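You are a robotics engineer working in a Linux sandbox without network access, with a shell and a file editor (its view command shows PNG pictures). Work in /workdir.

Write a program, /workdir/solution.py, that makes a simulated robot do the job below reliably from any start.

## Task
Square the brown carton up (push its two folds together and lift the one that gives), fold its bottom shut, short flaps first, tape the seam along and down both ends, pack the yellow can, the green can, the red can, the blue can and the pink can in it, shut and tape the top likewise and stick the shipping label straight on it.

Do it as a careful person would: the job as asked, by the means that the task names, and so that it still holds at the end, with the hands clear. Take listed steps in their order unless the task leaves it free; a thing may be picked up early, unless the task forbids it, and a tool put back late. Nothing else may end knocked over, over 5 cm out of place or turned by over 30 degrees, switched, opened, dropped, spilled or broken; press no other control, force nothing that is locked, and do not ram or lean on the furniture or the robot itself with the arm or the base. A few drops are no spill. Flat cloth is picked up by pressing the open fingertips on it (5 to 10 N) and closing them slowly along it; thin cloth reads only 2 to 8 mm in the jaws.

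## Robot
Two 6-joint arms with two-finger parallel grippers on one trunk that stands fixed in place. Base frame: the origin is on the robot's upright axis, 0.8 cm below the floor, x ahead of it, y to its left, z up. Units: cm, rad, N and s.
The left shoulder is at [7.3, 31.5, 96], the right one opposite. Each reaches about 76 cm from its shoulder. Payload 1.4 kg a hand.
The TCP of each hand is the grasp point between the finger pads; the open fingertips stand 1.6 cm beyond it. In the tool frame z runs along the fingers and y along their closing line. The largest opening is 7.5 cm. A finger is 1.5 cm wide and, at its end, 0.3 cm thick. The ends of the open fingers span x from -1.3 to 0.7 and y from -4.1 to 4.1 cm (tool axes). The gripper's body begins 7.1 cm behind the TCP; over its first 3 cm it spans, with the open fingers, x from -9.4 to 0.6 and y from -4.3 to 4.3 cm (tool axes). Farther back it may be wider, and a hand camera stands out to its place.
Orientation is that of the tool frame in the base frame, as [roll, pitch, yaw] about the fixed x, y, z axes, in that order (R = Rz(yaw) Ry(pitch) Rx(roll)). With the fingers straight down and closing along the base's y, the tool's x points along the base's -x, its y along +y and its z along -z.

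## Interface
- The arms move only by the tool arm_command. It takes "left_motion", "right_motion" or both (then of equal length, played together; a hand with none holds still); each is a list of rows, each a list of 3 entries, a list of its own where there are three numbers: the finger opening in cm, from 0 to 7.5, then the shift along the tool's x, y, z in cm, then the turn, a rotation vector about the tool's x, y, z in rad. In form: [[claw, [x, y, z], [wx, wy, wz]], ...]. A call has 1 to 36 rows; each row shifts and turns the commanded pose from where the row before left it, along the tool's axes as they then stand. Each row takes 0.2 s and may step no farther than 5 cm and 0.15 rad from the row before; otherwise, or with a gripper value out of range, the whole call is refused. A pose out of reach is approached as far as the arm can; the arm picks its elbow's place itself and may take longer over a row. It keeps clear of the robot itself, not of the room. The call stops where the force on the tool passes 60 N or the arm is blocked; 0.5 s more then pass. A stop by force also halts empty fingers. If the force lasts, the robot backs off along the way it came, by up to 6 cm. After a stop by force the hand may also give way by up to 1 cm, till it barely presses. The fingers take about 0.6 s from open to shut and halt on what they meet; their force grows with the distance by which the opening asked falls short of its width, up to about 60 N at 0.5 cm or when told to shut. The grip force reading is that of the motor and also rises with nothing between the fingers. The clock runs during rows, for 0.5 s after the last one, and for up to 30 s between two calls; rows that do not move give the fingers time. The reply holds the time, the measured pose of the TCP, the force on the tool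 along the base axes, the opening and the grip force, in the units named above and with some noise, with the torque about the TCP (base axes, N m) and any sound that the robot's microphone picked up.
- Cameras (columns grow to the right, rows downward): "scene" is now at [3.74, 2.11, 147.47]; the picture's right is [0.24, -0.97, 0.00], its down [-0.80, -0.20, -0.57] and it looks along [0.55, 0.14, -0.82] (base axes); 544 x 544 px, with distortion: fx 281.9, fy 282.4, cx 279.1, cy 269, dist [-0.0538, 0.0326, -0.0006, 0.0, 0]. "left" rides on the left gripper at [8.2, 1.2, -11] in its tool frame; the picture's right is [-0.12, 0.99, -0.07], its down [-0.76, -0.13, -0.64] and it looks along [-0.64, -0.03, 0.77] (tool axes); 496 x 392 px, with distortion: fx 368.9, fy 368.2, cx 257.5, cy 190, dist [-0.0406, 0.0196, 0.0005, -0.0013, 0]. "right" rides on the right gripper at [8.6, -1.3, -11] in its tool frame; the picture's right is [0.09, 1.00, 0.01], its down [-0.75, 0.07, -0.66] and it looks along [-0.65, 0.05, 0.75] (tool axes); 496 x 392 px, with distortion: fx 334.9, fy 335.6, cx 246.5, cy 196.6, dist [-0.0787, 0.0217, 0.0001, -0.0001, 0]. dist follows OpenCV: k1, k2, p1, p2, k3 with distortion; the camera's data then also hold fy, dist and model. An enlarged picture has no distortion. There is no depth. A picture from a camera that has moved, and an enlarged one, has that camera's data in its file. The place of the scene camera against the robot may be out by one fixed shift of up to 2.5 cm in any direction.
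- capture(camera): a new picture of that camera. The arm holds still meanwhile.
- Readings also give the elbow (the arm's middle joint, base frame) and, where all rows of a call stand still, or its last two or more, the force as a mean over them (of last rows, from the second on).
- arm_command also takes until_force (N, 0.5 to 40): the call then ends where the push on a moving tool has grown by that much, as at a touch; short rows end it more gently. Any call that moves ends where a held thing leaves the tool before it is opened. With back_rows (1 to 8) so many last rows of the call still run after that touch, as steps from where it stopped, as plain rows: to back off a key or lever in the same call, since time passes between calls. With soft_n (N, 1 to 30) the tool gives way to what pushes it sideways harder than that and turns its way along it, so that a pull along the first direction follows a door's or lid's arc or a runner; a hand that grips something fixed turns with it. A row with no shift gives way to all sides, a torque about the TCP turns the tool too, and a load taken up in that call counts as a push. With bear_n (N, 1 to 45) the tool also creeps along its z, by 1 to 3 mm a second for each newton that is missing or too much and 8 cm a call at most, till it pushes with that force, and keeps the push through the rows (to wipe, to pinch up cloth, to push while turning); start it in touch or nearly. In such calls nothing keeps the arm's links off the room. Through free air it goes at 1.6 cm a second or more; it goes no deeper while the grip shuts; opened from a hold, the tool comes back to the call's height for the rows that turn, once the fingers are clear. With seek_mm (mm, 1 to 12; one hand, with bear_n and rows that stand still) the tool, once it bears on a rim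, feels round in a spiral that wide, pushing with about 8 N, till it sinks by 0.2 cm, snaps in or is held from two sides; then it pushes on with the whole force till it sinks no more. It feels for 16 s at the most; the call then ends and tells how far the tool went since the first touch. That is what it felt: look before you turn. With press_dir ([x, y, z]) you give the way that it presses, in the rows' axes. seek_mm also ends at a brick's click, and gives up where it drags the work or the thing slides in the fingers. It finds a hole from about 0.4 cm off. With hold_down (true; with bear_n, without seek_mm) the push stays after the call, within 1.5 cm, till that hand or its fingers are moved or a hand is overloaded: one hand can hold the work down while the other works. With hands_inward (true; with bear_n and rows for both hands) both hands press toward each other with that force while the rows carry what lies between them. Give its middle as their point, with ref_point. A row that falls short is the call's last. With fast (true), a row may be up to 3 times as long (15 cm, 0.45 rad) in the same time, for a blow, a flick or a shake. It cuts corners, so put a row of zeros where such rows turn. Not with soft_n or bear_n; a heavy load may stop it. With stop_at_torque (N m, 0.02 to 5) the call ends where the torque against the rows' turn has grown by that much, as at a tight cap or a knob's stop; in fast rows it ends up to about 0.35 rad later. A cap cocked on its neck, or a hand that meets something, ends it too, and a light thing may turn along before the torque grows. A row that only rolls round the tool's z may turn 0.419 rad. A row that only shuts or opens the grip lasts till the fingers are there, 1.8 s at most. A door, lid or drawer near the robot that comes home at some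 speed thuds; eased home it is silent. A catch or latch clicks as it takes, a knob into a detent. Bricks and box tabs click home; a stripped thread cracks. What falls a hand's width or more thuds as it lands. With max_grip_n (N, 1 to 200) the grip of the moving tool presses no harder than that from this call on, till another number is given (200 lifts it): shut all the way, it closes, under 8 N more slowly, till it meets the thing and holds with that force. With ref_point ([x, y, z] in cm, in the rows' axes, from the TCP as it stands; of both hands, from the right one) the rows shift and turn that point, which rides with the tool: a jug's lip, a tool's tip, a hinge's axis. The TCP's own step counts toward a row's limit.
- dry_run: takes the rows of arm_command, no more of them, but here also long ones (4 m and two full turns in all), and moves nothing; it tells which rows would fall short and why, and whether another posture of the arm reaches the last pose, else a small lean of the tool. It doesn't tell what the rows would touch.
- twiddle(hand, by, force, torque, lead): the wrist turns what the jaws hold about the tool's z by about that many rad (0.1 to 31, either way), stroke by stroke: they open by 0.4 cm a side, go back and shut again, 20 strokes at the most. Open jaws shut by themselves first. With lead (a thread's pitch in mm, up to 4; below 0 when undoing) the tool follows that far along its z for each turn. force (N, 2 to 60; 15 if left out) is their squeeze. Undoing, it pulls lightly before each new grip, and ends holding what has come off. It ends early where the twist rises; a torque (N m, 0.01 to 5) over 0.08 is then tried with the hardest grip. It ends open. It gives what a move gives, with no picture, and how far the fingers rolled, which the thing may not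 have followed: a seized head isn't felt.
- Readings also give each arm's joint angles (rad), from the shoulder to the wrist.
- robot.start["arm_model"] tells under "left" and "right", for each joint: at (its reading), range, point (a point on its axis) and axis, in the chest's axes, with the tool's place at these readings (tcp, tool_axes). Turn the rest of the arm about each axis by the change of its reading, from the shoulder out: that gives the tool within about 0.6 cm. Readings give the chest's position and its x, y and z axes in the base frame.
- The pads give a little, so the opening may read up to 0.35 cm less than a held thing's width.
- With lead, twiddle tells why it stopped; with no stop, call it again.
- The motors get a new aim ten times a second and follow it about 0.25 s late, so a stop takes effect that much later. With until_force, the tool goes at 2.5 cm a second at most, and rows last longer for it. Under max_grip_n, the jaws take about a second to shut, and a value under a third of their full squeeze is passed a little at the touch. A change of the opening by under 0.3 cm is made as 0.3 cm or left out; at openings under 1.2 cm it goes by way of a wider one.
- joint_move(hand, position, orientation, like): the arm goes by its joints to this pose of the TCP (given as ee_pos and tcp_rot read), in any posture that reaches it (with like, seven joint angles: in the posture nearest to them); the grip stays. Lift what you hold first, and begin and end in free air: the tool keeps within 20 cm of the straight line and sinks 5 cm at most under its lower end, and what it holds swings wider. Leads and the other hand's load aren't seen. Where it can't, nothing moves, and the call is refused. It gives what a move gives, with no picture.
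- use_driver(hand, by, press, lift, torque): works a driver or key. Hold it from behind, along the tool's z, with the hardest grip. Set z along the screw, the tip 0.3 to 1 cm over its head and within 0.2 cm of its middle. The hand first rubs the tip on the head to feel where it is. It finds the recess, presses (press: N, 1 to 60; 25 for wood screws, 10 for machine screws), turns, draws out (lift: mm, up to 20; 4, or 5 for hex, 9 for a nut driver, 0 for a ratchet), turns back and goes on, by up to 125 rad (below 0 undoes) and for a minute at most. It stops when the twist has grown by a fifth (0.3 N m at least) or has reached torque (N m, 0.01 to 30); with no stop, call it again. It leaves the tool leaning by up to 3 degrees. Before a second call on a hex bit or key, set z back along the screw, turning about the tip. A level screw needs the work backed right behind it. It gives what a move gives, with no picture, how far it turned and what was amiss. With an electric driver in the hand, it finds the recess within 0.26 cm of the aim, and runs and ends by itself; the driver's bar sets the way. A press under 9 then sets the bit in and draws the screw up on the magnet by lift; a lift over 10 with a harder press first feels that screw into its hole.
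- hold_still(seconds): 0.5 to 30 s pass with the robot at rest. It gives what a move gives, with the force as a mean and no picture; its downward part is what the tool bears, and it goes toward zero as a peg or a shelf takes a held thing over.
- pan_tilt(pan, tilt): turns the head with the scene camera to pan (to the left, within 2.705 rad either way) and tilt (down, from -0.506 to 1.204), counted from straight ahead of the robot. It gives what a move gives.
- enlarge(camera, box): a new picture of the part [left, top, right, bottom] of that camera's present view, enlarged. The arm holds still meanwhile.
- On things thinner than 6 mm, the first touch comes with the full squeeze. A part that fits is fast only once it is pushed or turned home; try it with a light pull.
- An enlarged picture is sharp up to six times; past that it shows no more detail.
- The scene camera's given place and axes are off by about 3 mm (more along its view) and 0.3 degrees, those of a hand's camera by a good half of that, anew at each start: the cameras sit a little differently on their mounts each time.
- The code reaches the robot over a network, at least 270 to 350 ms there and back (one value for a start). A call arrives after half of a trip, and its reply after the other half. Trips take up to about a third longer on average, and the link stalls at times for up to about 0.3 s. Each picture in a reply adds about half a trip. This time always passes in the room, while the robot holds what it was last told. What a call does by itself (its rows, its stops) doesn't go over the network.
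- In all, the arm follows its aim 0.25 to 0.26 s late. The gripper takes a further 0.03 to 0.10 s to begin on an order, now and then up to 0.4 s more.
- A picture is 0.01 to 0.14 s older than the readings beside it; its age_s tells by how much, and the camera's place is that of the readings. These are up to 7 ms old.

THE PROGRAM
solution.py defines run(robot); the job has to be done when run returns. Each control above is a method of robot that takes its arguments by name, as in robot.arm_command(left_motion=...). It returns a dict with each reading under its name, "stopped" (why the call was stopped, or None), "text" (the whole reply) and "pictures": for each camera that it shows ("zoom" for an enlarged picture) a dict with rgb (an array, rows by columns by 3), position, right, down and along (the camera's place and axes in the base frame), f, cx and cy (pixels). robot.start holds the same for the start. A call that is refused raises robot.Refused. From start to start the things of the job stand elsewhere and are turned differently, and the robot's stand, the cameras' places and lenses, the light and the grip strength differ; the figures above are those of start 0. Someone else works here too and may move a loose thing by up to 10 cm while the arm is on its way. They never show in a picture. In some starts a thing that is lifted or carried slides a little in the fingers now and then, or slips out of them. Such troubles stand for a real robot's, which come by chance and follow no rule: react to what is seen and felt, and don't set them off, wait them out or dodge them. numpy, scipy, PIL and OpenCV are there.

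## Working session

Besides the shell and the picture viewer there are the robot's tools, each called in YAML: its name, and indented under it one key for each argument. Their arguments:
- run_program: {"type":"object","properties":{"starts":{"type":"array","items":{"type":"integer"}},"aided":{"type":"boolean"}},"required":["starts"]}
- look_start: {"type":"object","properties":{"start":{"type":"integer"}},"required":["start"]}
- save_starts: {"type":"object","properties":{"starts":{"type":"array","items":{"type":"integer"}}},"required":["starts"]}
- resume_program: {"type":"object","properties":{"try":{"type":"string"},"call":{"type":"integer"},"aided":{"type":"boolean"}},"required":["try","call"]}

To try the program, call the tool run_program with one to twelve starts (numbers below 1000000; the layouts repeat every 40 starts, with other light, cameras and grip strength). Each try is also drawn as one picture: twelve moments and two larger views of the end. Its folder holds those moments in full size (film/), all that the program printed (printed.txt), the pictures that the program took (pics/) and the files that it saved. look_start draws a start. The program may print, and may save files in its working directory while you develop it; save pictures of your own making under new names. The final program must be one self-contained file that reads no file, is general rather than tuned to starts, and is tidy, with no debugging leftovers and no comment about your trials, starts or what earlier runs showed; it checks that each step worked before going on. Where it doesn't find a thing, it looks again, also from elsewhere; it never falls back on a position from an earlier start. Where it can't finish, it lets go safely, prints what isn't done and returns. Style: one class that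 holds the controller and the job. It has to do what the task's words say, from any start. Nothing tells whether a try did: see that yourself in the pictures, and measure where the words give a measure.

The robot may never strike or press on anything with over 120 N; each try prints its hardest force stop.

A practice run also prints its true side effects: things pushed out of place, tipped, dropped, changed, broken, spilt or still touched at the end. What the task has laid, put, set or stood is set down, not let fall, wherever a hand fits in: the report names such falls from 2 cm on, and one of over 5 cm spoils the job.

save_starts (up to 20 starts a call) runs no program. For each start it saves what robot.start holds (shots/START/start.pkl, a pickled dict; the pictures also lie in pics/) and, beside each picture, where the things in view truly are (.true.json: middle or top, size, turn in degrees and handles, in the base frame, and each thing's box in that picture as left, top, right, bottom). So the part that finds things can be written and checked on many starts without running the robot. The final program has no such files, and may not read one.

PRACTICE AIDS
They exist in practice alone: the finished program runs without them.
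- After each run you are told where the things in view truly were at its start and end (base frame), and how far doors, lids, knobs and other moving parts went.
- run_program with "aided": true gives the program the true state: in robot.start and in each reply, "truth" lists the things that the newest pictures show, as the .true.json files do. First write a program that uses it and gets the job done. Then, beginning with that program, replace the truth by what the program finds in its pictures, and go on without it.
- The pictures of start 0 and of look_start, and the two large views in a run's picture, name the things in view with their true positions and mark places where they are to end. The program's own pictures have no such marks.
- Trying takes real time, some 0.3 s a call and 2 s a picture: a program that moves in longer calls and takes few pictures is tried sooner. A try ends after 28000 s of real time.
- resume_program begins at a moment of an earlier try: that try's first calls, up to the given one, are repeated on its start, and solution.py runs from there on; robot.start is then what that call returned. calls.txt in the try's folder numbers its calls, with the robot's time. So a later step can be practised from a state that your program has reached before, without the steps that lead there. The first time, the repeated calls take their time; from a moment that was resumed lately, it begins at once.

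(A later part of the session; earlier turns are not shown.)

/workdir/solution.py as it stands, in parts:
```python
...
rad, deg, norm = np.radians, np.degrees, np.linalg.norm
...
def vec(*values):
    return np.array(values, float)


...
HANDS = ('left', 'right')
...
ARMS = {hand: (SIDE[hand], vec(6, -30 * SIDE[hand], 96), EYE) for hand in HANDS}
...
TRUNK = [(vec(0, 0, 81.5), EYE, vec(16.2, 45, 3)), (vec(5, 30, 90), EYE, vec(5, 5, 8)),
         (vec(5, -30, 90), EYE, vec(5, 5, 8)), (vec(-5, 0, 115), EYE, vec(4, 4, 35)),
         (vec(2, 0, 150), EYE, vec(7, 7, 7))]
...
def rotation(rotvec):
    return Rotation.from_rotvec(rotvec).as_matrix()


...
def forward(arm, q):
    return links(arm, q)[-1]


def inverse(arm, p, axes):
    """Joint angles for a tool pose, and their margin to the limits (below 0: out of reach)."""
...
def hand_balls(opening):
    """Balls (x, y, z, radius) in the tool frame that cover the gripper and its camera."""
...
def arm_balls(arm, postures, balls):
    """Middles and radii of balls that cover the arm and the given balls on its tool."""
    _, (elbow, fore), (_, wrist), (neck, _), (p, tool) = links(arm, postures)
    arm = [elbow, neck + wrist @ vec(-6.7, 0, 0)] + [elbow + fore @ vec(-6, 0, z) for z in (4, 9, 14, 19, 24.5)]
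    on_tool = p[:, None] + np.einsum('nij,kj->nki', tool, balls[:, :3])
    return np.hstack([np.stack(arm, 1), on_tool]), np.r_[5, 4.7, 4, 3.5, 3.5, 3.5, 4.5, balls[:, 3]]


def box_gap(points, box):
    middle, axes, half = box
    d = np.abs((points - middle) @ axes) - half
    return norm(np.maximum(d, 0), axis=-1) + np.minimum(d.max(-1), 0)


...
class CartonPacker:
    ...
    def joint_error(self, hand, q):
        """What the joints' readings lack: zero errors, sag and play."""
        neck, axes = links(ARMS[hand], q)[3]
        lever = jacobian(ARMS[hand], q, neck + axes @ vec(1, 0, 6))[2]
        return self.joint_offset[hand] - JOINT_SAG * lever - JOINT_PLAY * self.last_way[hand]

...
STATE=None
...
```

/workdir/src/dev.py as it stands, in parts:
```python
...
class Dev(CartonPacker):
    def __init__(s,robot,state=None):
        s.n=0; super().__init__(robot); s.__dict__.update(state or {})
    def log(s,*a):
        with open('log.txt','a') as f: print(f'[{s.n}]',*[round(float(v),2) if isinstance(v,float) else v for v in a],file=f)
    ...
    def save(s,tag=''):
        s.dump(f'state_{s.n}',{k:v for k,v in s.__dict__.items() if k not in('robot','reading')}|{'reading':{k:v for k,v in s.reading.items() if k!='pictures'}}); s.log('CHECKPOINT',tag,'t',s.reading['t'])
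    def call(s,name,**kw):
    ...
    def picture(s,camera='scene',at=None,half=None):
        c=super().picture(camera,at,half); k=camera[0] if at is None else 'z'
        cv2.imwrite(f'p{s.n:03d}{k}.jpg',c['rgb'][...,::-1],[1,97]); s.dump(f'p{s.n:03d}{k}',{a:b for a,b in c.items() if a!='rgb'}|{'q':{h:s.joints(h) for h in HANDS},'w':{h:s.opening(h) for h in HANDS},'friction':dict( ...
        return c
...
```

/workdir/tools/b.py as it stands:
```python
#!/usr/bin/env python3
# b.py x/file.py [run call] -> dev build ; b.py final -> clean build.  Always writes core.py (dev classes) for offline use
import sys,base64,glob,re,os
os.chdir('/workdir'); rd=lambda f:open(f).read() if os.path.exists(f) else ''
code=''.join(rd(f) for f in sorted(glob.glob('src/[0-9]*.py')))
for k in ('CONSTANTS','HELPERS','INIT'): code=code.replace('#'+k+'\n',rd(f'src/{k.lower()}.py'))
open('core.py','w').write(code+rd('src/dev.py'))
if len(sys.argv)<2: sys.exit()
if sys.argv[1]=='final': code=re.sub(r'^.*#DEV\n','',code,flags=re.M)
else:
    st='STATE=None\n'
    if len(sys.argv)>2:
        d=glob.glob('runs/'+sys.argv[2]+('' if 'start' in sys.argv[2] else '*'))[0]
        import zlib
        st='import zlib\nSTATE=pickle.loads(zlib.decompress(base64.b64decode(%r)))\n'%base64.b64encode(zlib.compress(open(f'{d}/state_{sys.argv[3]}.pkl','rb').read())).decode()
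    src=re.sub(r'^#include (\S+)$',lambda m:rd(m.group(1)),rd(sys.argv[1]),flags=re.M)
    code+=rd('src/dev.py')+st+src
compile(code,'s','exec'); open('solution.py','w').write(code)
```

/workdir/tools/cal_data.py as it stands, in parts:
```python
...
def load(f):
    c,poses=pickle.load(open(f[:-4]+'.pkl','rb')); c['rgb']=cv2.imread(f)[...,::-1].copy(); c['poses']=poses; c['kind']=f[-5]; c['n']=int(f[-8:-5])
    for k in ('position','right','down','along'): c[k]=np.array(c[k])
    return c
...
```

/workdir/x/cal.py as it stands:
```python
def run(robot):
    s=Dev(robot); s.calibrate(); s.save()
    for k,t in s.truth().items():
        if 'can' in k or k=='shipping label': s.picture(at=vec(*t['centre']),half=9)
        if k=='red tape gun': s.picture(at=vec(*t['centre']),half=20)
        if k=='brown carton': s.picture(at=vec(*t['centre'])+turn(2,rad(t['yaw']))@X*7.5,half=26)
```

run_program:
  starts: [18,3,5,7,0,12]
  aided: true

```text
start 18: the program crashed; ended at 0 s after 0 calls; force stops 0; side effects: none; picture: runs/066_start18/film.png
truly, at the start (base frame, cm): brown carton middle [42.5, 0.7, 73.6], turned -96.0 degrees; yellow can middle [58.5, 15.8, 77.7], turned 12.0 degrees; brown carton inside top [37.6, 1.2, 81.3], turned -96.0 degrees; green can middle [29.7, 30.5, 77.7], turned 168.0 degrees; red can middle [50.8, 28.5, 77.7], turned -164.0 degrees; blue can middle [43.2, 36.8, 77.7], turned 90.0 degrees; pink can middle [58.2, 24.2, 77.7], turned -165.0 degrees; shipping label middle [49.8, -45.8, 80.9], turned -96.0 degrees; red tape gun middle [33.6, -42.0, 76.3], turned -100.0 degrees; label feeder middle [52.3, -46.0, 77.2], turned -96.0 degrees; brown carton right bottom flap middle [31.7, -16.3, 73.9], turned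 to -0.0 degrees (shut 90.0, open 0.0); brown carton right wall middle [40.7, -17.2, 73.9], turned to 2.0 degrees (shut 90.0, open 0.0); brown carton back bottom flap middle [31.6, -13.2, 74.5], turned to 0.0 degrees (shut 90.0, open 0.0); brown carton back wall middle [41.0, -14.2, 74.5], turned to 178.0 degrees (shut 90.0, open 0.0); brown carton right top flap middle [49.6, -18.1, 73.9], turned to -0.0 degrees (shut 90.0, open 0.0); brown carton back top flap middle [50.3, -15.2, 74.5], turned to 0.0 degrees (shut 90.0, open 0.0)
truly, at the end (base frame, cm): brown carton middle [42.5, 0.7, 73.6], turned -96.0 degrees; yellow can middle [58.5, 15.8, 77.7], turned 12.0 degrees; brown carton inside top [37.6, 1.2, 81.3], turned -96.0 degrees; green can middle [29.7, 30.5, 77.7], turned 168.0 degrees; red can middle [50.8, 28.5, 77.7], turned -164.0 degrees; blue can middle [43.2, 36.8, 77.7], turned 90.0 degrees; pink can middle [58.2, 24.2, 77.7], turned -165.0 degrees; shipping label middle [49.8, -45.8, 80.9], turned -96.0 degrees; red tape gun middle [33.6, -42.0, 76.3], turned -100.0 degrees; label feeder middle [52.3, -46.0, 77.2], turned -96.0 degrees; brown carton right bottom flap middle [31.7, -16.3, 73.9], turned to -0.0 degrees (shut 90.0, open 0.0); brown carton right wall middle [40.7, -17.2, 73.9], turned to 2.0 degrees (shut 90.0, open 0.0); brown carton back bottom flap middle [31.6, -13.2, 74.5], turned to 0.0 degrees (shut 90.0, open 0.0); brown carton back wall middle [41.0, -14.2, 74.5], turned to 178.0 degrees (shut 90.0, open 0.0); brown carton right top flap middle [49.6, -18.1, 73.9], turned to -0.0 degrees (shut 90.0, open 0.0); brown carton back top flap middle [50.3, -15.2, 74.5], turned to 0.0 degrees (shut 90.0, open 0.0)
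truly, parts that move: brown carton right bottom flap turns from 90 (shut) to 0 (open) degrees: -0 at the start, -0 to -0 on the way, -0 at the end; brown carton right wall turns from 90 (shut) to 0 (open) degrees: 2 at the start, 2 to 2 on the way, 2 at the end; brown carton back bottom flap turns from 90 (shut) to 0 (open) degrees: 0 at the start, 0 to 0 on the way, 0 at the end; brown carton back wall turns from 90 (shut) to 0 (open) degrees: 178 at the start, 178 to 178 on the way, 178 at the end; brown carton right top flap turns from 90 (shut) to 0 (open) degrees: -0 at the start, -0 to -0 on the way, -0 at the end; brown carton back top flap turns from 90 (shut) to 0 (open) degrees: 0 at the start, 0 to 0 on the way, 0 at the end
Traceback (most recent call last):
  File "solution.py", line 607, in run
    s=Dev(robot); s.calibrate(); s.save()
                  ~~~~~~~~~~~^^
  File "solution.py", line 548, in calibrate
    self.park(*HANDS)
    ~~~~~~~~~^^^^^^^^
  File "solution.py", line 397, in park
    self.travel(hand, (*forward(self.arm[hand], PARKED), 7.5, NIL))
    ~~~~~~~~~~~^^^^^^^^^^^^^^^^^^^^^^^^^^^^^^^^^^^^^^^^^^^^^^^^^^^^
  File "solution.py", line 393, in travel
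    self.play({hand: [(*pose, before if i < len(poses) // 2 else aim[2], NIL) for i, pose in enumerate(poses)]})
    ~~~~~~~~~^^^^^^^^^^^^^^^^^^^^^^^^^^^^^^^^^^^^^^^^^^^^^^^^^^^^^^^^^^^^^^^^^^^^^^^^^^^^^^^^^^^^^^^^^^^^^^^^^^^
  File "solution.py", line 294, in play
    rows += [(done, row) for row in self.rows_for(aims[done])]
                                    ~~~~~~~~~~~~~^^^^^^^^^^^^
  File "solution.py", line 282, in rows_for
    self.commanded[hand] = new = self.lead(hand, aim)
                                 ~~~~~~~~~^^^^^^^^^^^
  File "solution.py", line 590, in lead
    m=inverse(h,*aim[:2])
  File "solution.py", line 93, in inverse
    s, shoulder, mount = arm
    ^^^^^^^^^^^^^^^^^^
ValueError: too many values to unpack (expected 3)

start 3: the program crashed; ended at 0 s after 0 calls; force stops 0; side effects: none; picture: runs/066_start3/film.png
truly, at the start (base frame, cm): brown carton middle [39.9, 15.5, 74.3], turned -94.0 degrees; yellow can middle [30.1, 47.1, 78.6], turned 27.0 degrees; brown carton inside top [34.9, 15.8, 82.0], turned -94.0 degrees; green can middle [57.2, 35.0, 78.6], turned -155.0 degrees; red can middle [44.7, 58.0, 78.6], turned 126.0 degrees; blue can middle [54.5, 47.5, 78.6], turned -72.0 degrees; pink can middle [40.9, 37.7, 78.6], turned -18.0 degrees; shipping label middle [64.4, -17.0, 81.6], turned -91.0 degrees; red tape gun middle [46.1, -28.9, 77.0], turned -121.0 degrees; brown carton right wall middle [38.7, -2.5, 74.6], turned to 2.0 degrees (shut 90.0, open 0.0); brown carton right top flap middle [47.7, -3.1, 74.6], turned to -0.0 degrees (shut 90.0, open 0.0); label feeder middle [67.0, -17.0, 77.9], turned -91.0 degrees; brown carton back wall middle [38.9, 0.5, 75.2], turned to 178.0 degrees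 (shut 90.0, open 0.0); brown carton back top flap middle [48.3, -0.1, 75.2], turned to 0.0 degrees (shut 90.0, open 0.0); brown carton back bottom flap middle [29.6, 1.1, 75.2], turned to 0.0 degrees (shut 90.0, open 0.0)
truly, at the end (base frame, cm): brown carton middle [39.9, 15.5, 74.3], turned -94.0 degrees; yellow can middle [30.1, 47.1, 78.6], turned 27.0 degrees; brown carton inside top [34.9, 15.8, 82.0], turned -94.0 degrees; green can middle [57.2, 35.0, 78.6], turned -155.0 degrees; red can middle [44.7, 58.0, 78.6], turned 126.0 degrees; blue can middle [54.5, 47.5, 78.6], turned -72.0 degrees; pink can middle [40.9, 37.7, 78.6], turned -18.0 degrees; shipping label middle [64.4, -17.0, 81.6], turned -91.0 degrees; red tape gun middle [46.1, -28.9, 77.0], turned -121.0 degrees; brown carton right wall middle [38.7, -2.5, 74.6], turned to 2.0 degrees (shut 90.0, open 0.0); brown carton right top flap middle [47.7, -3.1, 74.6], turned to -0.0 degrees (shut 90.0, open 0.0); label feeder middle [67.0, -17.0, 77.9], turned -91.0 degrees; brown carton back wall middle [38.9, 0.5, 75.2], turned to 178.0 degrees (shut 90.0, open 0.0); brown carton back top flap middle [48.3, -0.1, 75.2], turned to 0.0 degrees (shut 90.0, open 0.0); brown carton back bottom flap middle [29.6, 1.1, 75.2], turned to 0.0 degrees (shut 90.0, open 0.0)
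truly, parts that move: brown carton right wall turns from 90 (shut) to 0 (open) degrees: 2 at the start, 2 to 2 on the way, 2 at the end; brown carton right top flap turns from 90 (shut) to 0 (open) degrees: -0 at the start, -0 to -0 on the way, -0 at the end; brown carton back wall turns from 90 (shut) to 0 (open) degrees: 178 at the start, 178 to 178 on the way, 178 at the end; brown carton back top flap turns from 90 (shut) to 0 (open) degrees: 0 at the start, 0 to 0 on the way, 0 at the end; brown carton back bottom flap turns from 90 (shut) to 0 (open) degrees: 0 at the start, 0 to 0 on the way, 0 at the end
Traceback (most recent call last):
  File "solution.py", line 607, in run
    s=Dev(robot); s.calibrate(); s.save()
                  ~~~~~~~~~~~^^
  File "solution.py", line 548, in calibrate
    self.park(*HANDS)
    ~~~~~~~~~^^^^^^^^
  File "solution.py", line 397, in park
    self.travel(hand, (*forward(self.arm[hand], PARKED), 7.5, NIL))
    ~~~~~~~~~~~^^^^^^^^^^^^^^^^^^^^^^^^^^^^^^^^^^^^^^^^^^^^^^^^^^^^
  File "solution.py", line 393, in travel
    self.play({hand: [(*pose, before if i < len(poses) // 2 else aim[2], NIL) for i, pose in enumerate(poses)]})
    ~~~~~~~~~^^^^^^^^^^^^^^^^^^^^^^^^^^^^^^^^^^^^^^^^^^^^^^^^^^^^^^^^^^^^^^^^^^^^^^^^^^^^^^^^^^^^^^^^^^^^^^^^^^^
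  File "solution.py", line 294, in play
    rows += [(done, row) for row in self.rows_for(aims[done])]
                                    ~~~~~~~~~~~~~^^^^^^^^^^^^
  File "solution.py", line 282, in rows_for
    self.commanded[hand] = new = self.lead(hand, aim)
                                 ~~~~~~~~~^^^^^^^^^^^
  File "solution.py", line 590, in lead
    m=inverse(h,*aim[:2])
  File "solution.py", line 93, in inverse
    s, shoulder, mount = arm
    ^^^^^^^^^^^^^^^^^^
ValueError: too many values to unpack (expected 3)

start 5: the program crashed; ended at 0 s after 0 calls; force stops 0; side effects: none; picture: runs/066_start5/film.png
truly, at the start (base frame, cm): brown carton middle [37.8, 4.3, 73.3], turned -36.0 degrees; yellow can middle [59.3, 34.1, 77.7], turned -52.0 degrees; brown carton inside top [34.9, 0.3, 81.0], turned -36.0 degrees; green can middle [55.3, 25.5, 77.7], turned 121.0 degrees; red can middle [58.0, 10.5, 77.7], turned 145.0 degrees; blue can middle [32.6, 46.6, 77.7], turned -113.0 degrees; pink can middle [41.3, 21.9, 77.7], turned -26.0 degrees; shipping label middle [50.1, -35.6, 80.6], turned -124.0 degrees; red tape gun middle [31.1, -38.6, 76.0], turned -80.0 degrees; brown carton left top flap middle [40.7, 13.4, 73.9], turned to 0.0 degrees (shut 90.0, open 0.0); label feeder middle [52.2, -37.0, 76.9], turned -124.0 degrees; brown carton front top flap middle [43.4, 11.9, 73.3], turned to 0.0 degrees (shut 90.0, open 0.0); brown carton left wall middle [35.4, 6.1, 73.9], turned to 2.0 degrees (shut 90.0, open 0.0); brown carton left bottom flap middle [30.1, -1.1, 73.9], turned to 0.0 degrees (shut 90.0, open 0.0); brown carton front bottom flap middle [32.3, -3.2, 73.3], turned to 0.0 degrees (shut 90.0, open 0.0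); brown carton back bottom flap middle [44.4, -12.1, 74.2], turned to 0.0 degrees (shut 90.0, open 0.0)
truly, at the end (base frame, cm): brown carton middle [37.8, 4.3, 73.3], turned -36.0 degrees; yellow can middle [59.3, 34.1, 77.7], turned -52.0 degrees; brown carton inside top [34.9, 0.3, 81.0], turned -36.0 degrees; green can middle [55.3, 25.5, 77.7], turned 121.0 degrees; red can middle [58.0, 10.5, 77.7], turned 145.0 degrees; blue can middle [32.6, 46.6, 77.7], turned -113.0 degrees; pink can middle [41.3, 21.9, 77.7], turned -26.0 degrees; shipping label middle [50.1, -35.6, 80.6], turned -124.0 degrees; red tape gun middle [31.1, -38.6, 76.0], turned -80.0 degrees; brown carton left top flap middle [40.7, 13.4, 73.9], turned to 0.0 degrees (shut 90.0, open 0.0); label feeder middle [52.2, -37.0, 76.9], turned -124.0 degrees; brown carton front top flap middle [43.4, 11.9, 73.3], turned to 0.0 degrees (shut 90.0, open 0.0); brown carton left wall middle [35.4, 6.1, 73.9], turned to 2.0 degrees (shut 90.0, open 0.0); brown carton left bottom flap middle [30.1, -1.1, 73.9], turned to 0.0 degrees (shut 90.0, open 0.0); brown carton front bottom flap middle [32.3, -3.2, 73.3], turned to 0.0 degrees (shut 90.0, open 0.0); brown carton back bottom flap middle [44.4, -12.1, 74.2], turned to 0.0 degrees (shut 90.0, open 0.0)
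truly, parts that move: brown carton left top flap turns from 90 (shut) to 0 (open) degrees: 0 at the start, 0 to 0 on the way, 0 at the end; brown carton front top flap turns from 90 (shut) to 0 (open) degrees: 0 at the start, 0 to 0 on the way, 0 at the end; brown carton left wall turns from 90 (shut) to 0 (open) degrees: 2 at the start, 2 to 2 on the way, 2 at the end; brown carton left bottom flap turns from 90 (shut) to 0 (open) degrees: 0 at the start, 0 to 0 on the way, 0 at the end; brown carton front bottom flap turns from 90 (shut) to 0 (open) degrees: 0 at the start, 0 to 0 on the way, 0 at the end; brown carton back bottom flap turns from 90 (shut) to 0 (open) degrees: 0 at the start, 0 to 0 on the way, 0 at the end
Traceback (most recent call last):
  File "solution.py", line 607, in run
    s=Dev(robot); s.calibrate(); s.save()
                  ~~~~~~~~~~~^^
  File "solution.py", line 548, in calibrate
    self.park(*HANDS)
    ~~~~~~~~~^^^^^^^^
  File "solution.py", line 397, in park
    self.travel(hand, (*forward(self.arm[hand], PARKED), 7.5, NIL))
    ~~~~~~~~~~~^^^^^^^^^^^^^^^^^^^^^^^^^^^^^^^^^^^^^^^^^^^^^^^^^^^^
  File "solution.py", line 393, in travel
    self.play({hand: [(*pose, before if i < len(poses) // 2 else aim[2], NIL) for i, pose in enumerate(poses)]})
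    ~~~~~~~~~^^^^^^^^^^^^^^^^^^^^^^^^^^^^^^^^^^^^^^^^^^^^^^^^^^^^^^^^^^^^^^^^^^^^^^^^^^^^^^^^^^^^^^^^^^^^^^^^^^^
  File "solution.py", line 294, in play
    rows += [(done, row) for row in self.rows_for(aims[done])]
                                    ~~~~~~~~~~~~~^^^^^^^^^^^^
  File "solution.py", line 282, in rows_for
    self.commanded[hand] = new = self.lead(hand, aim)
                                 ~~~~~~~~~^^^^^^^^^^^
  File "solution.py", line 590, in lead
    m=inverse(h,*aim[:2])
  File "solution.py", line 93, in inverse
    s, shoulder, mount = arm
    ^^^^^^^^^^^^^^^^^^
ValueError: too many values to unpack (expected 3)

start 7: the program crashed; ended at 0 s after 0 calls; force stops 0; side effects: none; picture: runs/066_start7/film.png
truly, at the start (base frame, cm): yellow can middle [48.6, 48.5, 77.8], turned -160.0 degrees; brown carton inside top [44.4, 19.8, 81.0], turned -84.0 degrees; green can middle [66.0, 38.5, 77.8], turned 158.0 degrees; red can middle [66.9, 28.9, 77.8], turned -152.0 degrees; blue can middle [48.6, 56.9, 77.8], turned -87.0 degrees; pink can middle [63.0, 48.6, 77.8], turned 120.0 degrees; brown carton back bottom flap middle [41.5, 4.5, 74.3], turned to 0.0 degrees (shut 90.0, open 0.0); brown carton right bottom flap middle [42.2, 1.5, 73.6], turned to -0.0 degrees (shut 90.0, open 0.0); brown carton front bottom flap middle [40.0, 19.4, 73.4], turned to 0.0 degrees (shut 90.0, open 0.0); brown carton back wall middle [50.8, 5.4, 74.3], turned to 178.0 degrees (shut 90.0, open 0.0); brown carton left bottom flap middle [40.1, 22.5, 74.0], turned to 0.0 degrees (shut 90.0, open 0.0); brown carton left wall middle [49.1, 23.3, 74.0], turned to 2.0 degrees (shut 90.0, open 0.0); red tape gun middle [48.3, -24.7,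 76.1], turned -114.0 degrees; brown carton back top flap middle [60.2, 6.3, 74.3], turned to 0.0 degrees (shut 90.0, open 0.0)
truly, at the end (base frame, cm): yellow can middle [48.6, 48.5, 77.8], turned -160.0 degrees; brown carton inside top [44.4, 19.8, 81.0], turned -84.0 degrees; green can middle [66.0, 38.5, 77.8], turned 158.0 degrees; red can middle [66.9, 28.9, 77.8], turned -152.0 degrees; blue can middle [48.6, 56.9, 77.8], turned -87.0 degrees; pink can middle [63.0, 48.6, 77.8], turned 120.0 degrees; brown carton back bottom flap middle [41.5, 4.5, 74.3], turned to 0.0 degrees (shut 90.0, open 0.0); brown carton right bottom flap middle [42.2, 1.5, 73.6], turned to -0.0 degrees (shut 90.0, open 0.0); brown carton front bottom flap middle [40.0, 19.4, 73.4], turned to 0.0 degrees (shut 90.0, open 0.0); brown carton back wall middle [50.8, 5.4, 74.3], turned to 178.0 degrees (shut 90.0, open 0.0); brown carton left bottom flap middle [40.1, 22.5, 74.0], turned to 0.0 degrees (shut 90.0, open 0.0); brown carton left wall middle [49.1, 23.3, 74.0], turned to 2.0 degrees (shut 90.0, open 0.0); red tape gun middle [48.3, -24.7, 76.1], turned -114.0 degrees; brown carton back top flap middle [60.2, 6.3, 74.3], turned to 0.0 degrees (shut 90.0, open 0.0)
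truly, parts that move: brown carton back bottom flap turns from 90 (shut) to 0 (open) degrees: 0 at the start, 0 to 0 on the way, 0 at the end; brown carton right bottom flap turns from 90 (shut) to 0 (open) degrees: -0 at the start, -0 to -0 on the way, -0 at the end; brown carton front bottom flap turns from 90 (shut) to 0 (open) degrees: 0 at the start, 0 to 0 on the way, 0 at the end; brown carton back wall turns from 90 (shut) to 0 (open) degrees: 178 at the start, 178 to 178 on the way, 178 at the end; brown carton left bottom flap turns from 90 (shut) to 0 (open) degrees: 0 at the start, 0 to 0 on the way, 0 at the end; brown carton left wall turns from 90 (shut) to 0 (open) degrees: 2 at the start, 2 to 2 on the way, 2 at the end; brown carton back top flap turns from 90 (shut) to 0 (open) degrees: 0 at the start, 0 to 0 on the way, 0 at the end
Traceback (most recent call last):
  File "solution.py", line 607, in run
    s=Dev(robot); s.calibrate(); s.save()
                  ~~~~~~~~~~~^^
  File "solution.py", line 548, in calibrate
    self.park(*HANDS)
    ~~~~~~~~~^^^^^^^^
  File "solution.py", line 397, in park
    self.travel(hand, (*forward(self.arm[hand], PARKED), 7.5, NIL))
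    ~~~~~~~~~~~^^^^^^^^^^^^^^^^^^^^^^^^^^^^^^^^^^^^^^^^^^^^^^^^^^^^
  File "solution.py", line 393, in travel
    self.play({hand: [(*pose, before if i < len(poses) // 2 else aim[2], NIL) for i, pose in enumerate(poses)]})
    ~~~~~~~~~^^^^^^^^^^^^^^^^^^^^^^^^^^^^^^^^^^^^^^^^^^^^^^^^^^^^^^^^^^^^^^^^^^^^^^^^^^^^^^^^^^^^^^^^^^^^^^^^^^^
  File "solution.py", line 294, in play
    rows += [(done, row) for row in self.rows_for(aims[done])]
                                    ~~~~~~~~~~~~~^^^^^^^^^^^^
  File "solution.py", line 282, in rows_for
    self.commanded[hand] = new = self.lead(hand, aim)
                                 ~~~~~~~~~^^^^^^^^^^^
  File "solution.py", line 590, in lead
    m=inverse(h,*aim[:2])
  File "solution.py", line 93, in inverse
    s, shoulder, mount = arm
    ^^^^^^^^^^^^^^^^^^
ValueError: too many values to unpack (expected 3)

start 0: the program crashed; ended at 0 s after 0 calls; force stops 0; side effects: none; picture: runs/066_start0/film.png
truly, at the start (base frame, cm): yellow can middle [70.8, 23.1, 78.9], turned -8.0 degrees; brown carton inside top [47.7, 11.4, 82.6], turned -113.0 degrees; green can middle [45.0, 26.4, 78.9], turned 112.0 degrees; red can middle [62.0, 33.3, 78.9], turned -85.0 degrees; blue can middle [42.2, 44.9, 78.9], turned -5.0 degrees; pink can middle [60.8, 46.1, 78.9], turned 63.0 degrees; brown carton back bottom flap middle [37.8, -0.7, 75.9], turned to 0.0 degrees (shut 90.0, open 0.0); brown carton back wall middle [46.5, -4.4, 75.9], turned to 178.0 degrees (shut 90.0, open 0.0); brown carton front bottom flap middle [43.7, 13.1, 74.9], turned to 0.0 degrees (shut 90.0, open 0.0); brown carton left bottom flap middle [45.2, 15.7, 75.6], turned to 0.0 degrees (shut 90.0, open 0.0); brown carton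 back top flap middle [55.1, -8.0, 75.9], turned to 0.0 degrees (shut 90.0, open 0.0); brown carton left wall middle [53.5, 12.2, 75.6], turned to 2.0 degrees (shut 90.0, open 0.0); brown carton front top flap middle [60.9, 5.8, 74.9], turned to 0.0 degrees (shut 90.0, open 0.0); red tape gun middle [47.3, -33.6, 77.7], turned -20.0 degrees; brown carton left top flap middle [61.8, 8.7, 75.6], turned to 0.0 degrees (shut 90.0, open 0.0)
truly, at the end (base frame, cm): yellow can middle [70.8, 23.1, 78.9], turned -8.0 degrees; brown carton inside top [47.7, 11.4, 82.6], turned -113.0 degrees; green can middle [45.0, 26.4, 78.9], turned 112.0 degrees; red can middle [62.0, 33.3, 78.9], turned -85.0 degrees; blue can middle [42.2, 44.9, 78.9], turned -5.0 degrees; pink can middle [60.8, 46.1, 78.9], turned 63.0 degrees; brown carton back bottom flap middle [37.8, -0.7, 75.9], turned to 0.0 degrees (shut 90.0, open 0.0); brown carton back wall middle [46.5, -4.4, 75.9], turned to 178.0 degrees (shut 90.0, open 0.0); brown carton front bottom flap middle [43.7, 13.1, 74.9], turned to 0.0 degrees (shut 90.0, open 0.0); brown carton left bottom flap middle [45.2, 15.7, 75.6], turned to 0.0 degrees (shut 90.0, open 0.0); brown carton back top flap middle [55.1, -8.0, 75.9], turned to 0.0 degrees (shut 90.0, open 0.0); brown carton left wall middle [53.5, 12.2, 75.6], turned to 2.0 degrees (shut 90.0, open 0.0); brown carton front top flap middle [60.9, 5.8, 74.9], turned to 0.0 degrees (shut 90.0, open 0.0); red tape gun middle [47.3, -33.6, 77.7], turned -20.0 degrees; brown carton left top flap middle [61.8, 8.7, 75.6], turned to 0.0 degrees (shut 90.0, open 0.0)
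truly, parts that move: brown carton back bottom flap turns from 90 (shut) to 0 (open) degrees: 0 at the start, 0 to 0 on the way, 0 at the end; brown carton back wall turns from 90 (shut) to 0 (open) degrees: 178 at the start, 178 to 178 on the way, 178 at the end; brown carton front bottom flap turns from 90 (shut) to 0 (open) degrees: 0 at the start, 0 to 0 on the way, 0 at the end; brown carton left bottom flap turns from 90 (shut) to 0 (open) degrees: 0 at the start, 0 to 0 on the way, 0 at the end; brown carton back top flap turns from 90 (shut) to 0 (open) degrees: 0 at the start, 0 to 0 on the way, 0 at the end; brown carton left wall turns from 90 (shut) to 0 (open) degrees: 2 at the start, 2 to 2 on the way, 2 at the end; brown carton front top flap turns from 90 (shut) to 0 (open) degrees: 0 at the start, 0 to 0 on the way, 0 at the end; brown carton left top flap turns from 90 (shut) to 0 (open) degrees: 0 at the start, 0 to 0 on the way, 0 at the end
Traceback (most recent call last):
  File "solution.py", line 607, in run
    s=Dev(robot); s.calibrate(); s.save()
                  ~~~~~~~~~~~^^
  File "solution.py", line 548, in calibrate
    self.park(*HANDS)
    ~~~~~~~~~^^^^^^^^
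  File "solution.py", line 397, in park
    self.travel(hand, (*forward(self.arm[hand], PARKED), 7.5, NIL))
    ~~~~~~~~~~~^^^^^^^^^^^^^^^^^^^^^^^^^^^^^^^^^^^^^^^^^^^^^^^^^^^^
  File "solution.py", line 393, in travel
    self.play({hand: [(*pose, before if i < len(poses) // 2 else aim[2], NIL) for i, pose in enumerate(poses)]})
    ~~~~~~~~~^^^^^^^^^^^^^^^^^^^^^^^^^^^^^^^^^^^^^^^^^^^^^^^^^^^^^^^^^^^^^^^^^^^^^^^^^^^^^^^^^^^^^^^^^^^^^^^^^^^
  File "solution.py", line 294, in play
    rows += [(done, row) for row in self.rows_for(aims[done])]
                                    ~~~~~~~~~~~~~^^^^^^^^^^^^
  File "solution.py", line 282, in rows_for
    self.commanded[hand] = new = self.lead(hand, aim)
                                 ~~~~~~~~~^^^^^^^^^^^
  File "solution.py", line 590, in lead
    m=inverse(h,*aim[:2])
  File "solution.py", line 93, in inverse
    s, shoulder, mount = arm
    ^^^^^^^^^^^^^^^^^^
ValueError: too many values to unpack (expected 3)

start 12: the program crashed; ended at 0 s after 0 calls; force stops 0; side effects: none; picture: runs/066_start12/film.png
truly, at the start (base frame, cm): brown carton middle [36.4, 8.4, 74.0], turned -97.0 degrees; yellow can middle [54.5, 35.7, 77.9], turned 81.0 degrees; brown carton inside top [31.5, 9.0, 81.7], turned -97.0 degrees; green can middle [38.1, 37.9, 77.9], turned -135.0 degrees; red can middle [30.1, 40.6, 77.9], turned -71.0 degrees; blue can middle [40.4, 30.1, 77.9], turned 77.0 degrees; pink can middle [30.3, 30.3, 77.9], turned -152.0 degrees; brown carton back bottom flap middle [25.2, -5.3, 74.9], turned to 0.0 degrees (shut 90.0, open 0.0); brown carton back wall middle [34.5, -6.5, 74.9], turned to 178.0 degrees (shut 90.0, open 0.0); brown carton front bottom flap middle [27.1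, 9.6, 74.0], turned to 0.0 degrees (shut 90.0, open 0.0); brown carton left bottom flap middle [27.8, 12.5, 74.7], turned to 0.0 degrees (shut 90.0, open 0.0); brown carton left wall middle [36.8, 11.4, 74.7], turned to 2.0 degrees (shut 90.0, open 0.0); brown carton back top flap middle [43.8, -7.6, 74.9], turned to 0.0 degrees (shut 90.0, open 0.0); brown carton front top flap middle [45.7, 7.2, 74.0], turned to 0.0 degrees (shut 90.0, open 0.0); brown carton left top flap middle [45.7, 10.3, 74.7], turned to 0.0 degrees (shut 90.0, open 0.0); red tape gun middle [32.2, -35.5, 76.7], turned -82.0 degrees
truly, at the end (base frame, cm): brown carton middle [36.4, 8.4, 74.0], turned -97.0 degrees; yellow can middle [54.5, 35.7, 77.9], turned 81.0 degrees; brown carton inside top [31.5, 9.0, 81.7], turned -97.0 degrees; green can middle [38.1, 37.9, 77.9], turned -135.0 degrees; red can middle [30.1, 40.6, 77.9], turned -71.0 degrees; blue can middle [40.4, 30.1, 77.9], turned 77.0 degrees; pink can middle [30.3, 30.3, 77.9], turned -152.0 degrees; brown carton back bottom flap middle [25.2, -5.3, 74.9], turned to 0.0 degrees (shut 90.0, open 0.0); brown carton back wall middle [34.5, -6.5, 74.9], turned to 178.0 degrees (shut 90.0, open 0.0); brown carton front bottom flap middle [27.1, 9.6, 74.0], turned to 0.0 degrees (shut 90.0, open 0.0); brown carton left bottom flap middle [27.8, 12.5, 74.7], turned to 0.0 degrees (shut 90.0, open 0.0); brown carton left wall middle [36.8, 11.4, 74.7], turned to 2.0 degrees (shut 90.0, open 0.0); brown carton back top flap middle [43.8, -7.6, 74.9], turned to 0.0 degrees (shut 90.0, open 0.0); brown carton front top flap middle [45.7, 7.2, 74.0], turned to 0.0 degrees (shut 90.0, open 0.0); brown carton left top flap middle [45.7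, 10.3, 74.7], turned to 0.0 degrees (shut 90.0, open 0.0); red tape gun middle [32.2, -35.5, 76.7], turned -82.0 degrees
truly, parts that move: brown carton back bottom flap turns from 90 (shut) to 0 (open) degrees: 0 at the start, 0 to 0 on the way, 0 at the end; brown carton back wall turns from 90 (shut) to 0 (open) degrees: 178 at the start, 178 to 178 on the way, 178 at the end; brown carton front bottom flap turns from 90 (shut) to 0 (open) degrees: 0 at the start, 0 to 0 on the way, 0 at the end; brown carton left bottom flap turns from 90 (shut) to 0 (open) degrees: 0 at the start, 0 to 0 on the way, 0 at the end; brown carton left wall turns from 90 (shut) to 0 (open) degrees: 2 at the start, 2 to 2 on the way, 2 at the end; brown carton back top flap turns from 90 (shut) to 0 (open) degrees: 0 at the start, 0 to 0 on the way, 0 at the end; brown carton front top flap turns from 90 (shut) to 0 (open) degrees: 0 at the start, 0 to 0 on the way, 0 at the end; brown carton left top flap turns from 90 (shut) to 0 (open) degrees: 0 at the start, 0 to 0 on the way, 0 at the end
Traceback (most recent call last):
  File "solution.py", line 607, in run
    s=Dev(robot); s.calibrate(); s.save()
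                  ~~~~~~~~~~~^^
  File "solution.py", line 548, in calibrate
    self.park(*HANDS)
    ~~~~~~~~~^^^^^^^^
  File "solution.py", line 397, in park
    self.travel(hand, (*forward(self.arm[hand], PARKED), 7.5, NIL))
    ~~~~~~~~~~~^^^^^^^^^^^^^^^^^^^^^^^^^^^^^^^^^^^^^^^^^^^^^^^^^^^^
  File "solution.py", line 393, in travel
    self.play({hand: [(*pose, before if i < len(poses) // 2 else aim[2], NIL) for i, pose in enumerate(poses)]})
    ~~~~~~~~~^^^^^^^^^^^^^^^^^^^^^^^^^^^^^^^^^^^^^^^^^^^^^^^^^^^^^^^^^^^^^^^^^^^^^^^^^^^^^^^^^^^^^^^^^^^^^^^^^^^
  File "solution.py", line 294, in play
    rows += [(done, row) for row in self.rows_for(aims[done])]
                                    ~~~~~~~~~~~~~^^^^^^^^^^^^
  File "solution.py", line 282, in rows_for
    self.commanded[hand] = new = self.lead(hand, aim)
                                 ~~~~~~~~~^^^^^^^^^^^
  File "solution.py", line 590, in lead
    m=inverse(h,*aim[:2])
  File "solution.py", line 93, in inverse
    s, shoulder, mount = arm
    ^^^^^^^^^^^^^^^^^^
ValueError: too many values to unpack (expected 3)
```

```bash
cd /workdir; for d in runs/066*; do echo $d; cat $d/log.txt | cut -c1-520; done
```

```text
runs/066_start0
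runs/066_start12
runs/066_start18
runs/066_start3
runs/066_start5
runs/066_start7cat: runs/066_start0/log.txt: No such file or directory
cat: runs/066_start12/log.txt: No such file or directory
cat: runs/066_start18/log.txt: No such file or directory
cat: runs/066_start3/log.txt: No such file or directory
cat: runs/066_start5/log.txt: No such file or directory
cat: runs/066_start7/log.txt: No such file or directory
```

```bash
cd /workdir; mv tools/fake.py tools/fake_old.py; python3 - <<'E'
f='src/dev.py'; s=open(f).read()
s=s.replace("m=inverse(h,","m=inverse(s.arm[h],").replace("'friction':dict(s.friction),","")
s+='''
def guarded(job):
    def run(robot):
        s=Dev(robot,STATE)
        try: job(s)
        except Exception: s.log('FAILED',' | '.join(l.strip() for l in traceback.format_exc().split('\\n')[3:] if l.strip(' ~^') and 'File' not in l)[-700:])
        s.save('end')
    return run
'''
s=s.replace("s.n=0; super().__init__(robot); s.__dict__.update(state or {})","s.n=0; super().__init__(robot); s.__dict__.update(state or {})\n        if state and 'overview' in state: s.overview['rgb']=cv2.imdecode(s.overview['rgb'],1)")
s=s.replace("if k not in('robot','reading')}|{'reading'","if k not in('robot','reading','misses')}|({'overview':s.overview|{'rgb':cv2.imencode('.jpg',s.overview['rgb'],[1,97])[1]}} if hasattr(s,'overview') else {})|{'reading'")
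s=s.replace("not in('robot','reading','overview')","not in('robot','reading','overview','misses')")
open(f,'w').write(s)
f='tools/b.py'; s=open(f).read(); s=s.replace("+st+src","+st+src+'\\nrun=guarded(job)\\n'"); open(f,'w').write(s)
E
sed -i 's/^def run(robot):/def job(s):/; s/s=Dev(robot); //' x/cal.py
cat > tools/fake.py <<'E'
#!/usr/bin/env python3
# kinematic pre-check of the dev build: fake.py [run dir with pictures]; scene pictures are re-projections of that run's last scene picture
import os,sys,glob,shutil
os.environ['OMP_NUM_THREADS']='1'
shutil.rmtree('/tmp/fk',True); os.makedirs('/tmp/fk'); os.chdir('/tmp/fk')
G={'FAKE':True}; exec(open('/workdir/solution.py').read(),G); globals().update(G)
src=sys.argv[1] if len(sys.argv)>1 else '065_start18'; f=sorted(glob.glob(f'/workdir/runs/{src}*/p*s.jpg') or glob.glob('/workdir/runs/065_start18/p*s.jpg'))[-1]
C=pickle.load(open(f[:-4]+'.pkl','rb')); C['rgb']=cv2.imread(f)[...,::-1].copy(); TR=list({t['name']:t for g in sorted(glob.glob(f'/workdir/runs/{src}*/truth*')) if not STATE or int(g[-8:-5])<=STATE['n']+1 for t in json.load(open(g))}.values())
raw=lambda c:dict(rgb=c['rgb'],position=c['position'],right=c['axes'][:,0],along=c['axes'][:,2],f=c['focus'][0],fy=c['focus'][1],cx=c['centre'][0],cy=c['centre'][1],dist=c['k'])
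class R:
    class Refused(Exception): pass
    def __init__(s):
        s.start=dict(STATE['reading']) if STATE else pickle.load(open('/workdir/shots/18/start.pkl','rb')); s.r=dict(s.start,stopped=None,text='',truth=TR); s.n=STATE['n'] if STATE else 0
        s.c=dict(STATE['commanded']) if STATE else {h:(vec(*s.r[h+'_ee_pos']),Rotation.from_euler('xyz',s.r[h+'_tcp_rot']).as_matrix()) for h in HANDS}
    def out(s,**k): s.n+=1; return dict(s.r,**k)
    def arm_command(s,**kw):
        n=len(next(v for k,v in kw.items() if 'motion' in k)); out=[]; assert 0<n<=36; s.r['t']+=0.2*n+0.85
        for i in range(n):
            Q=[]; m=[]
            for h in HANDS:
                if h+'_motion' in kw:
                    w,d,o=kw[h+'_motion'][i]; p,A=s.c[h]; s.c[h]=(p+A@d,A@rotation(o)); s.r[h+'_opening']=w; assert 0<=w<=7.5,w
                q,mm=inverse(ARMS[h],*s.c[h]); m.append(mm); Q.append(arm_balls(ARMS[h],q[None],hand_balls(s.r[h+'_opening'])))
            g=norm(Q[0][0][0][:,None]-Q[1][0][0],axis=-1)-Q[0][1][:,None]-Q[1][1]
            out.append((g.min(),min((box_gap(P,b)-r).min() for P,r in Q for b in TRUNK),*m,*np.unravel_index(g.argmin(),g.shape)))
        out=np.array(out)
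        if out[:,:2].min()<0.7 or out[:,2:4].min()<0.06: print(s.n+1,'gap,body,margins',out[:,:4].min(0),'pair',out[out[:,0].argmin(),4:],'rows',out[:,:4].argmin(0),n)
        D=s.dev
        for h in HANDS:
            p,A=forward(ARMS[h],D.posture[h]-D.joint_error(h,D.posture[h]-D.joint_offset[h])); s.r[h+'_ee_pos']=p.tolist(); s.r[h+'_tcp_rot']=Rotation.from_matrix(A).as_euler('xyz').tolist()
        return s.out()
    def capture(s,camera): return s.out(pictures={camera:raw(C)})
    def enlarge(s,camera,box):
        k=544/(box[2]-box[0]); c=dict(C,rgb=cv2.resize(C['rgb'][box[1]:box[3],box[0]:box[2]],(544,544),interpolation=cv2.INTER_CUBIC),focus=C['focus']*k,centre=(C['centre']+.5-box[:2])*k-.5)
        return s.out(pictures={'zoom':raw(c)})
    def joint_move(s,hand,position,orientation): s.c[hand]=(vec(*position),Rotation.from_euler('xyz',orientation).as_matrix()); return s.out()
    def __getattr__(s,k): return lambda **kw:s.out()
ini=Dev.__init__
def init(s,r,st): r.dev=s; ini(s,r,st)
Dev.__init__=init; Dev.show=Dev.tell=lambda *a,**k:None
G['run'](R()); print(''.join(l[:900] for l in open('log.txt') if 'FAILED' in l or 'UNREACH' in l or 'POINT end' in l))
E
python3 tools/b.py x/cal.py; time python3 tools/fake.py
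```

```text
[86] CHECKPOINT end t 117.9

real	0m4.021s
user	0m3.914s
sys	0m0.365s
```

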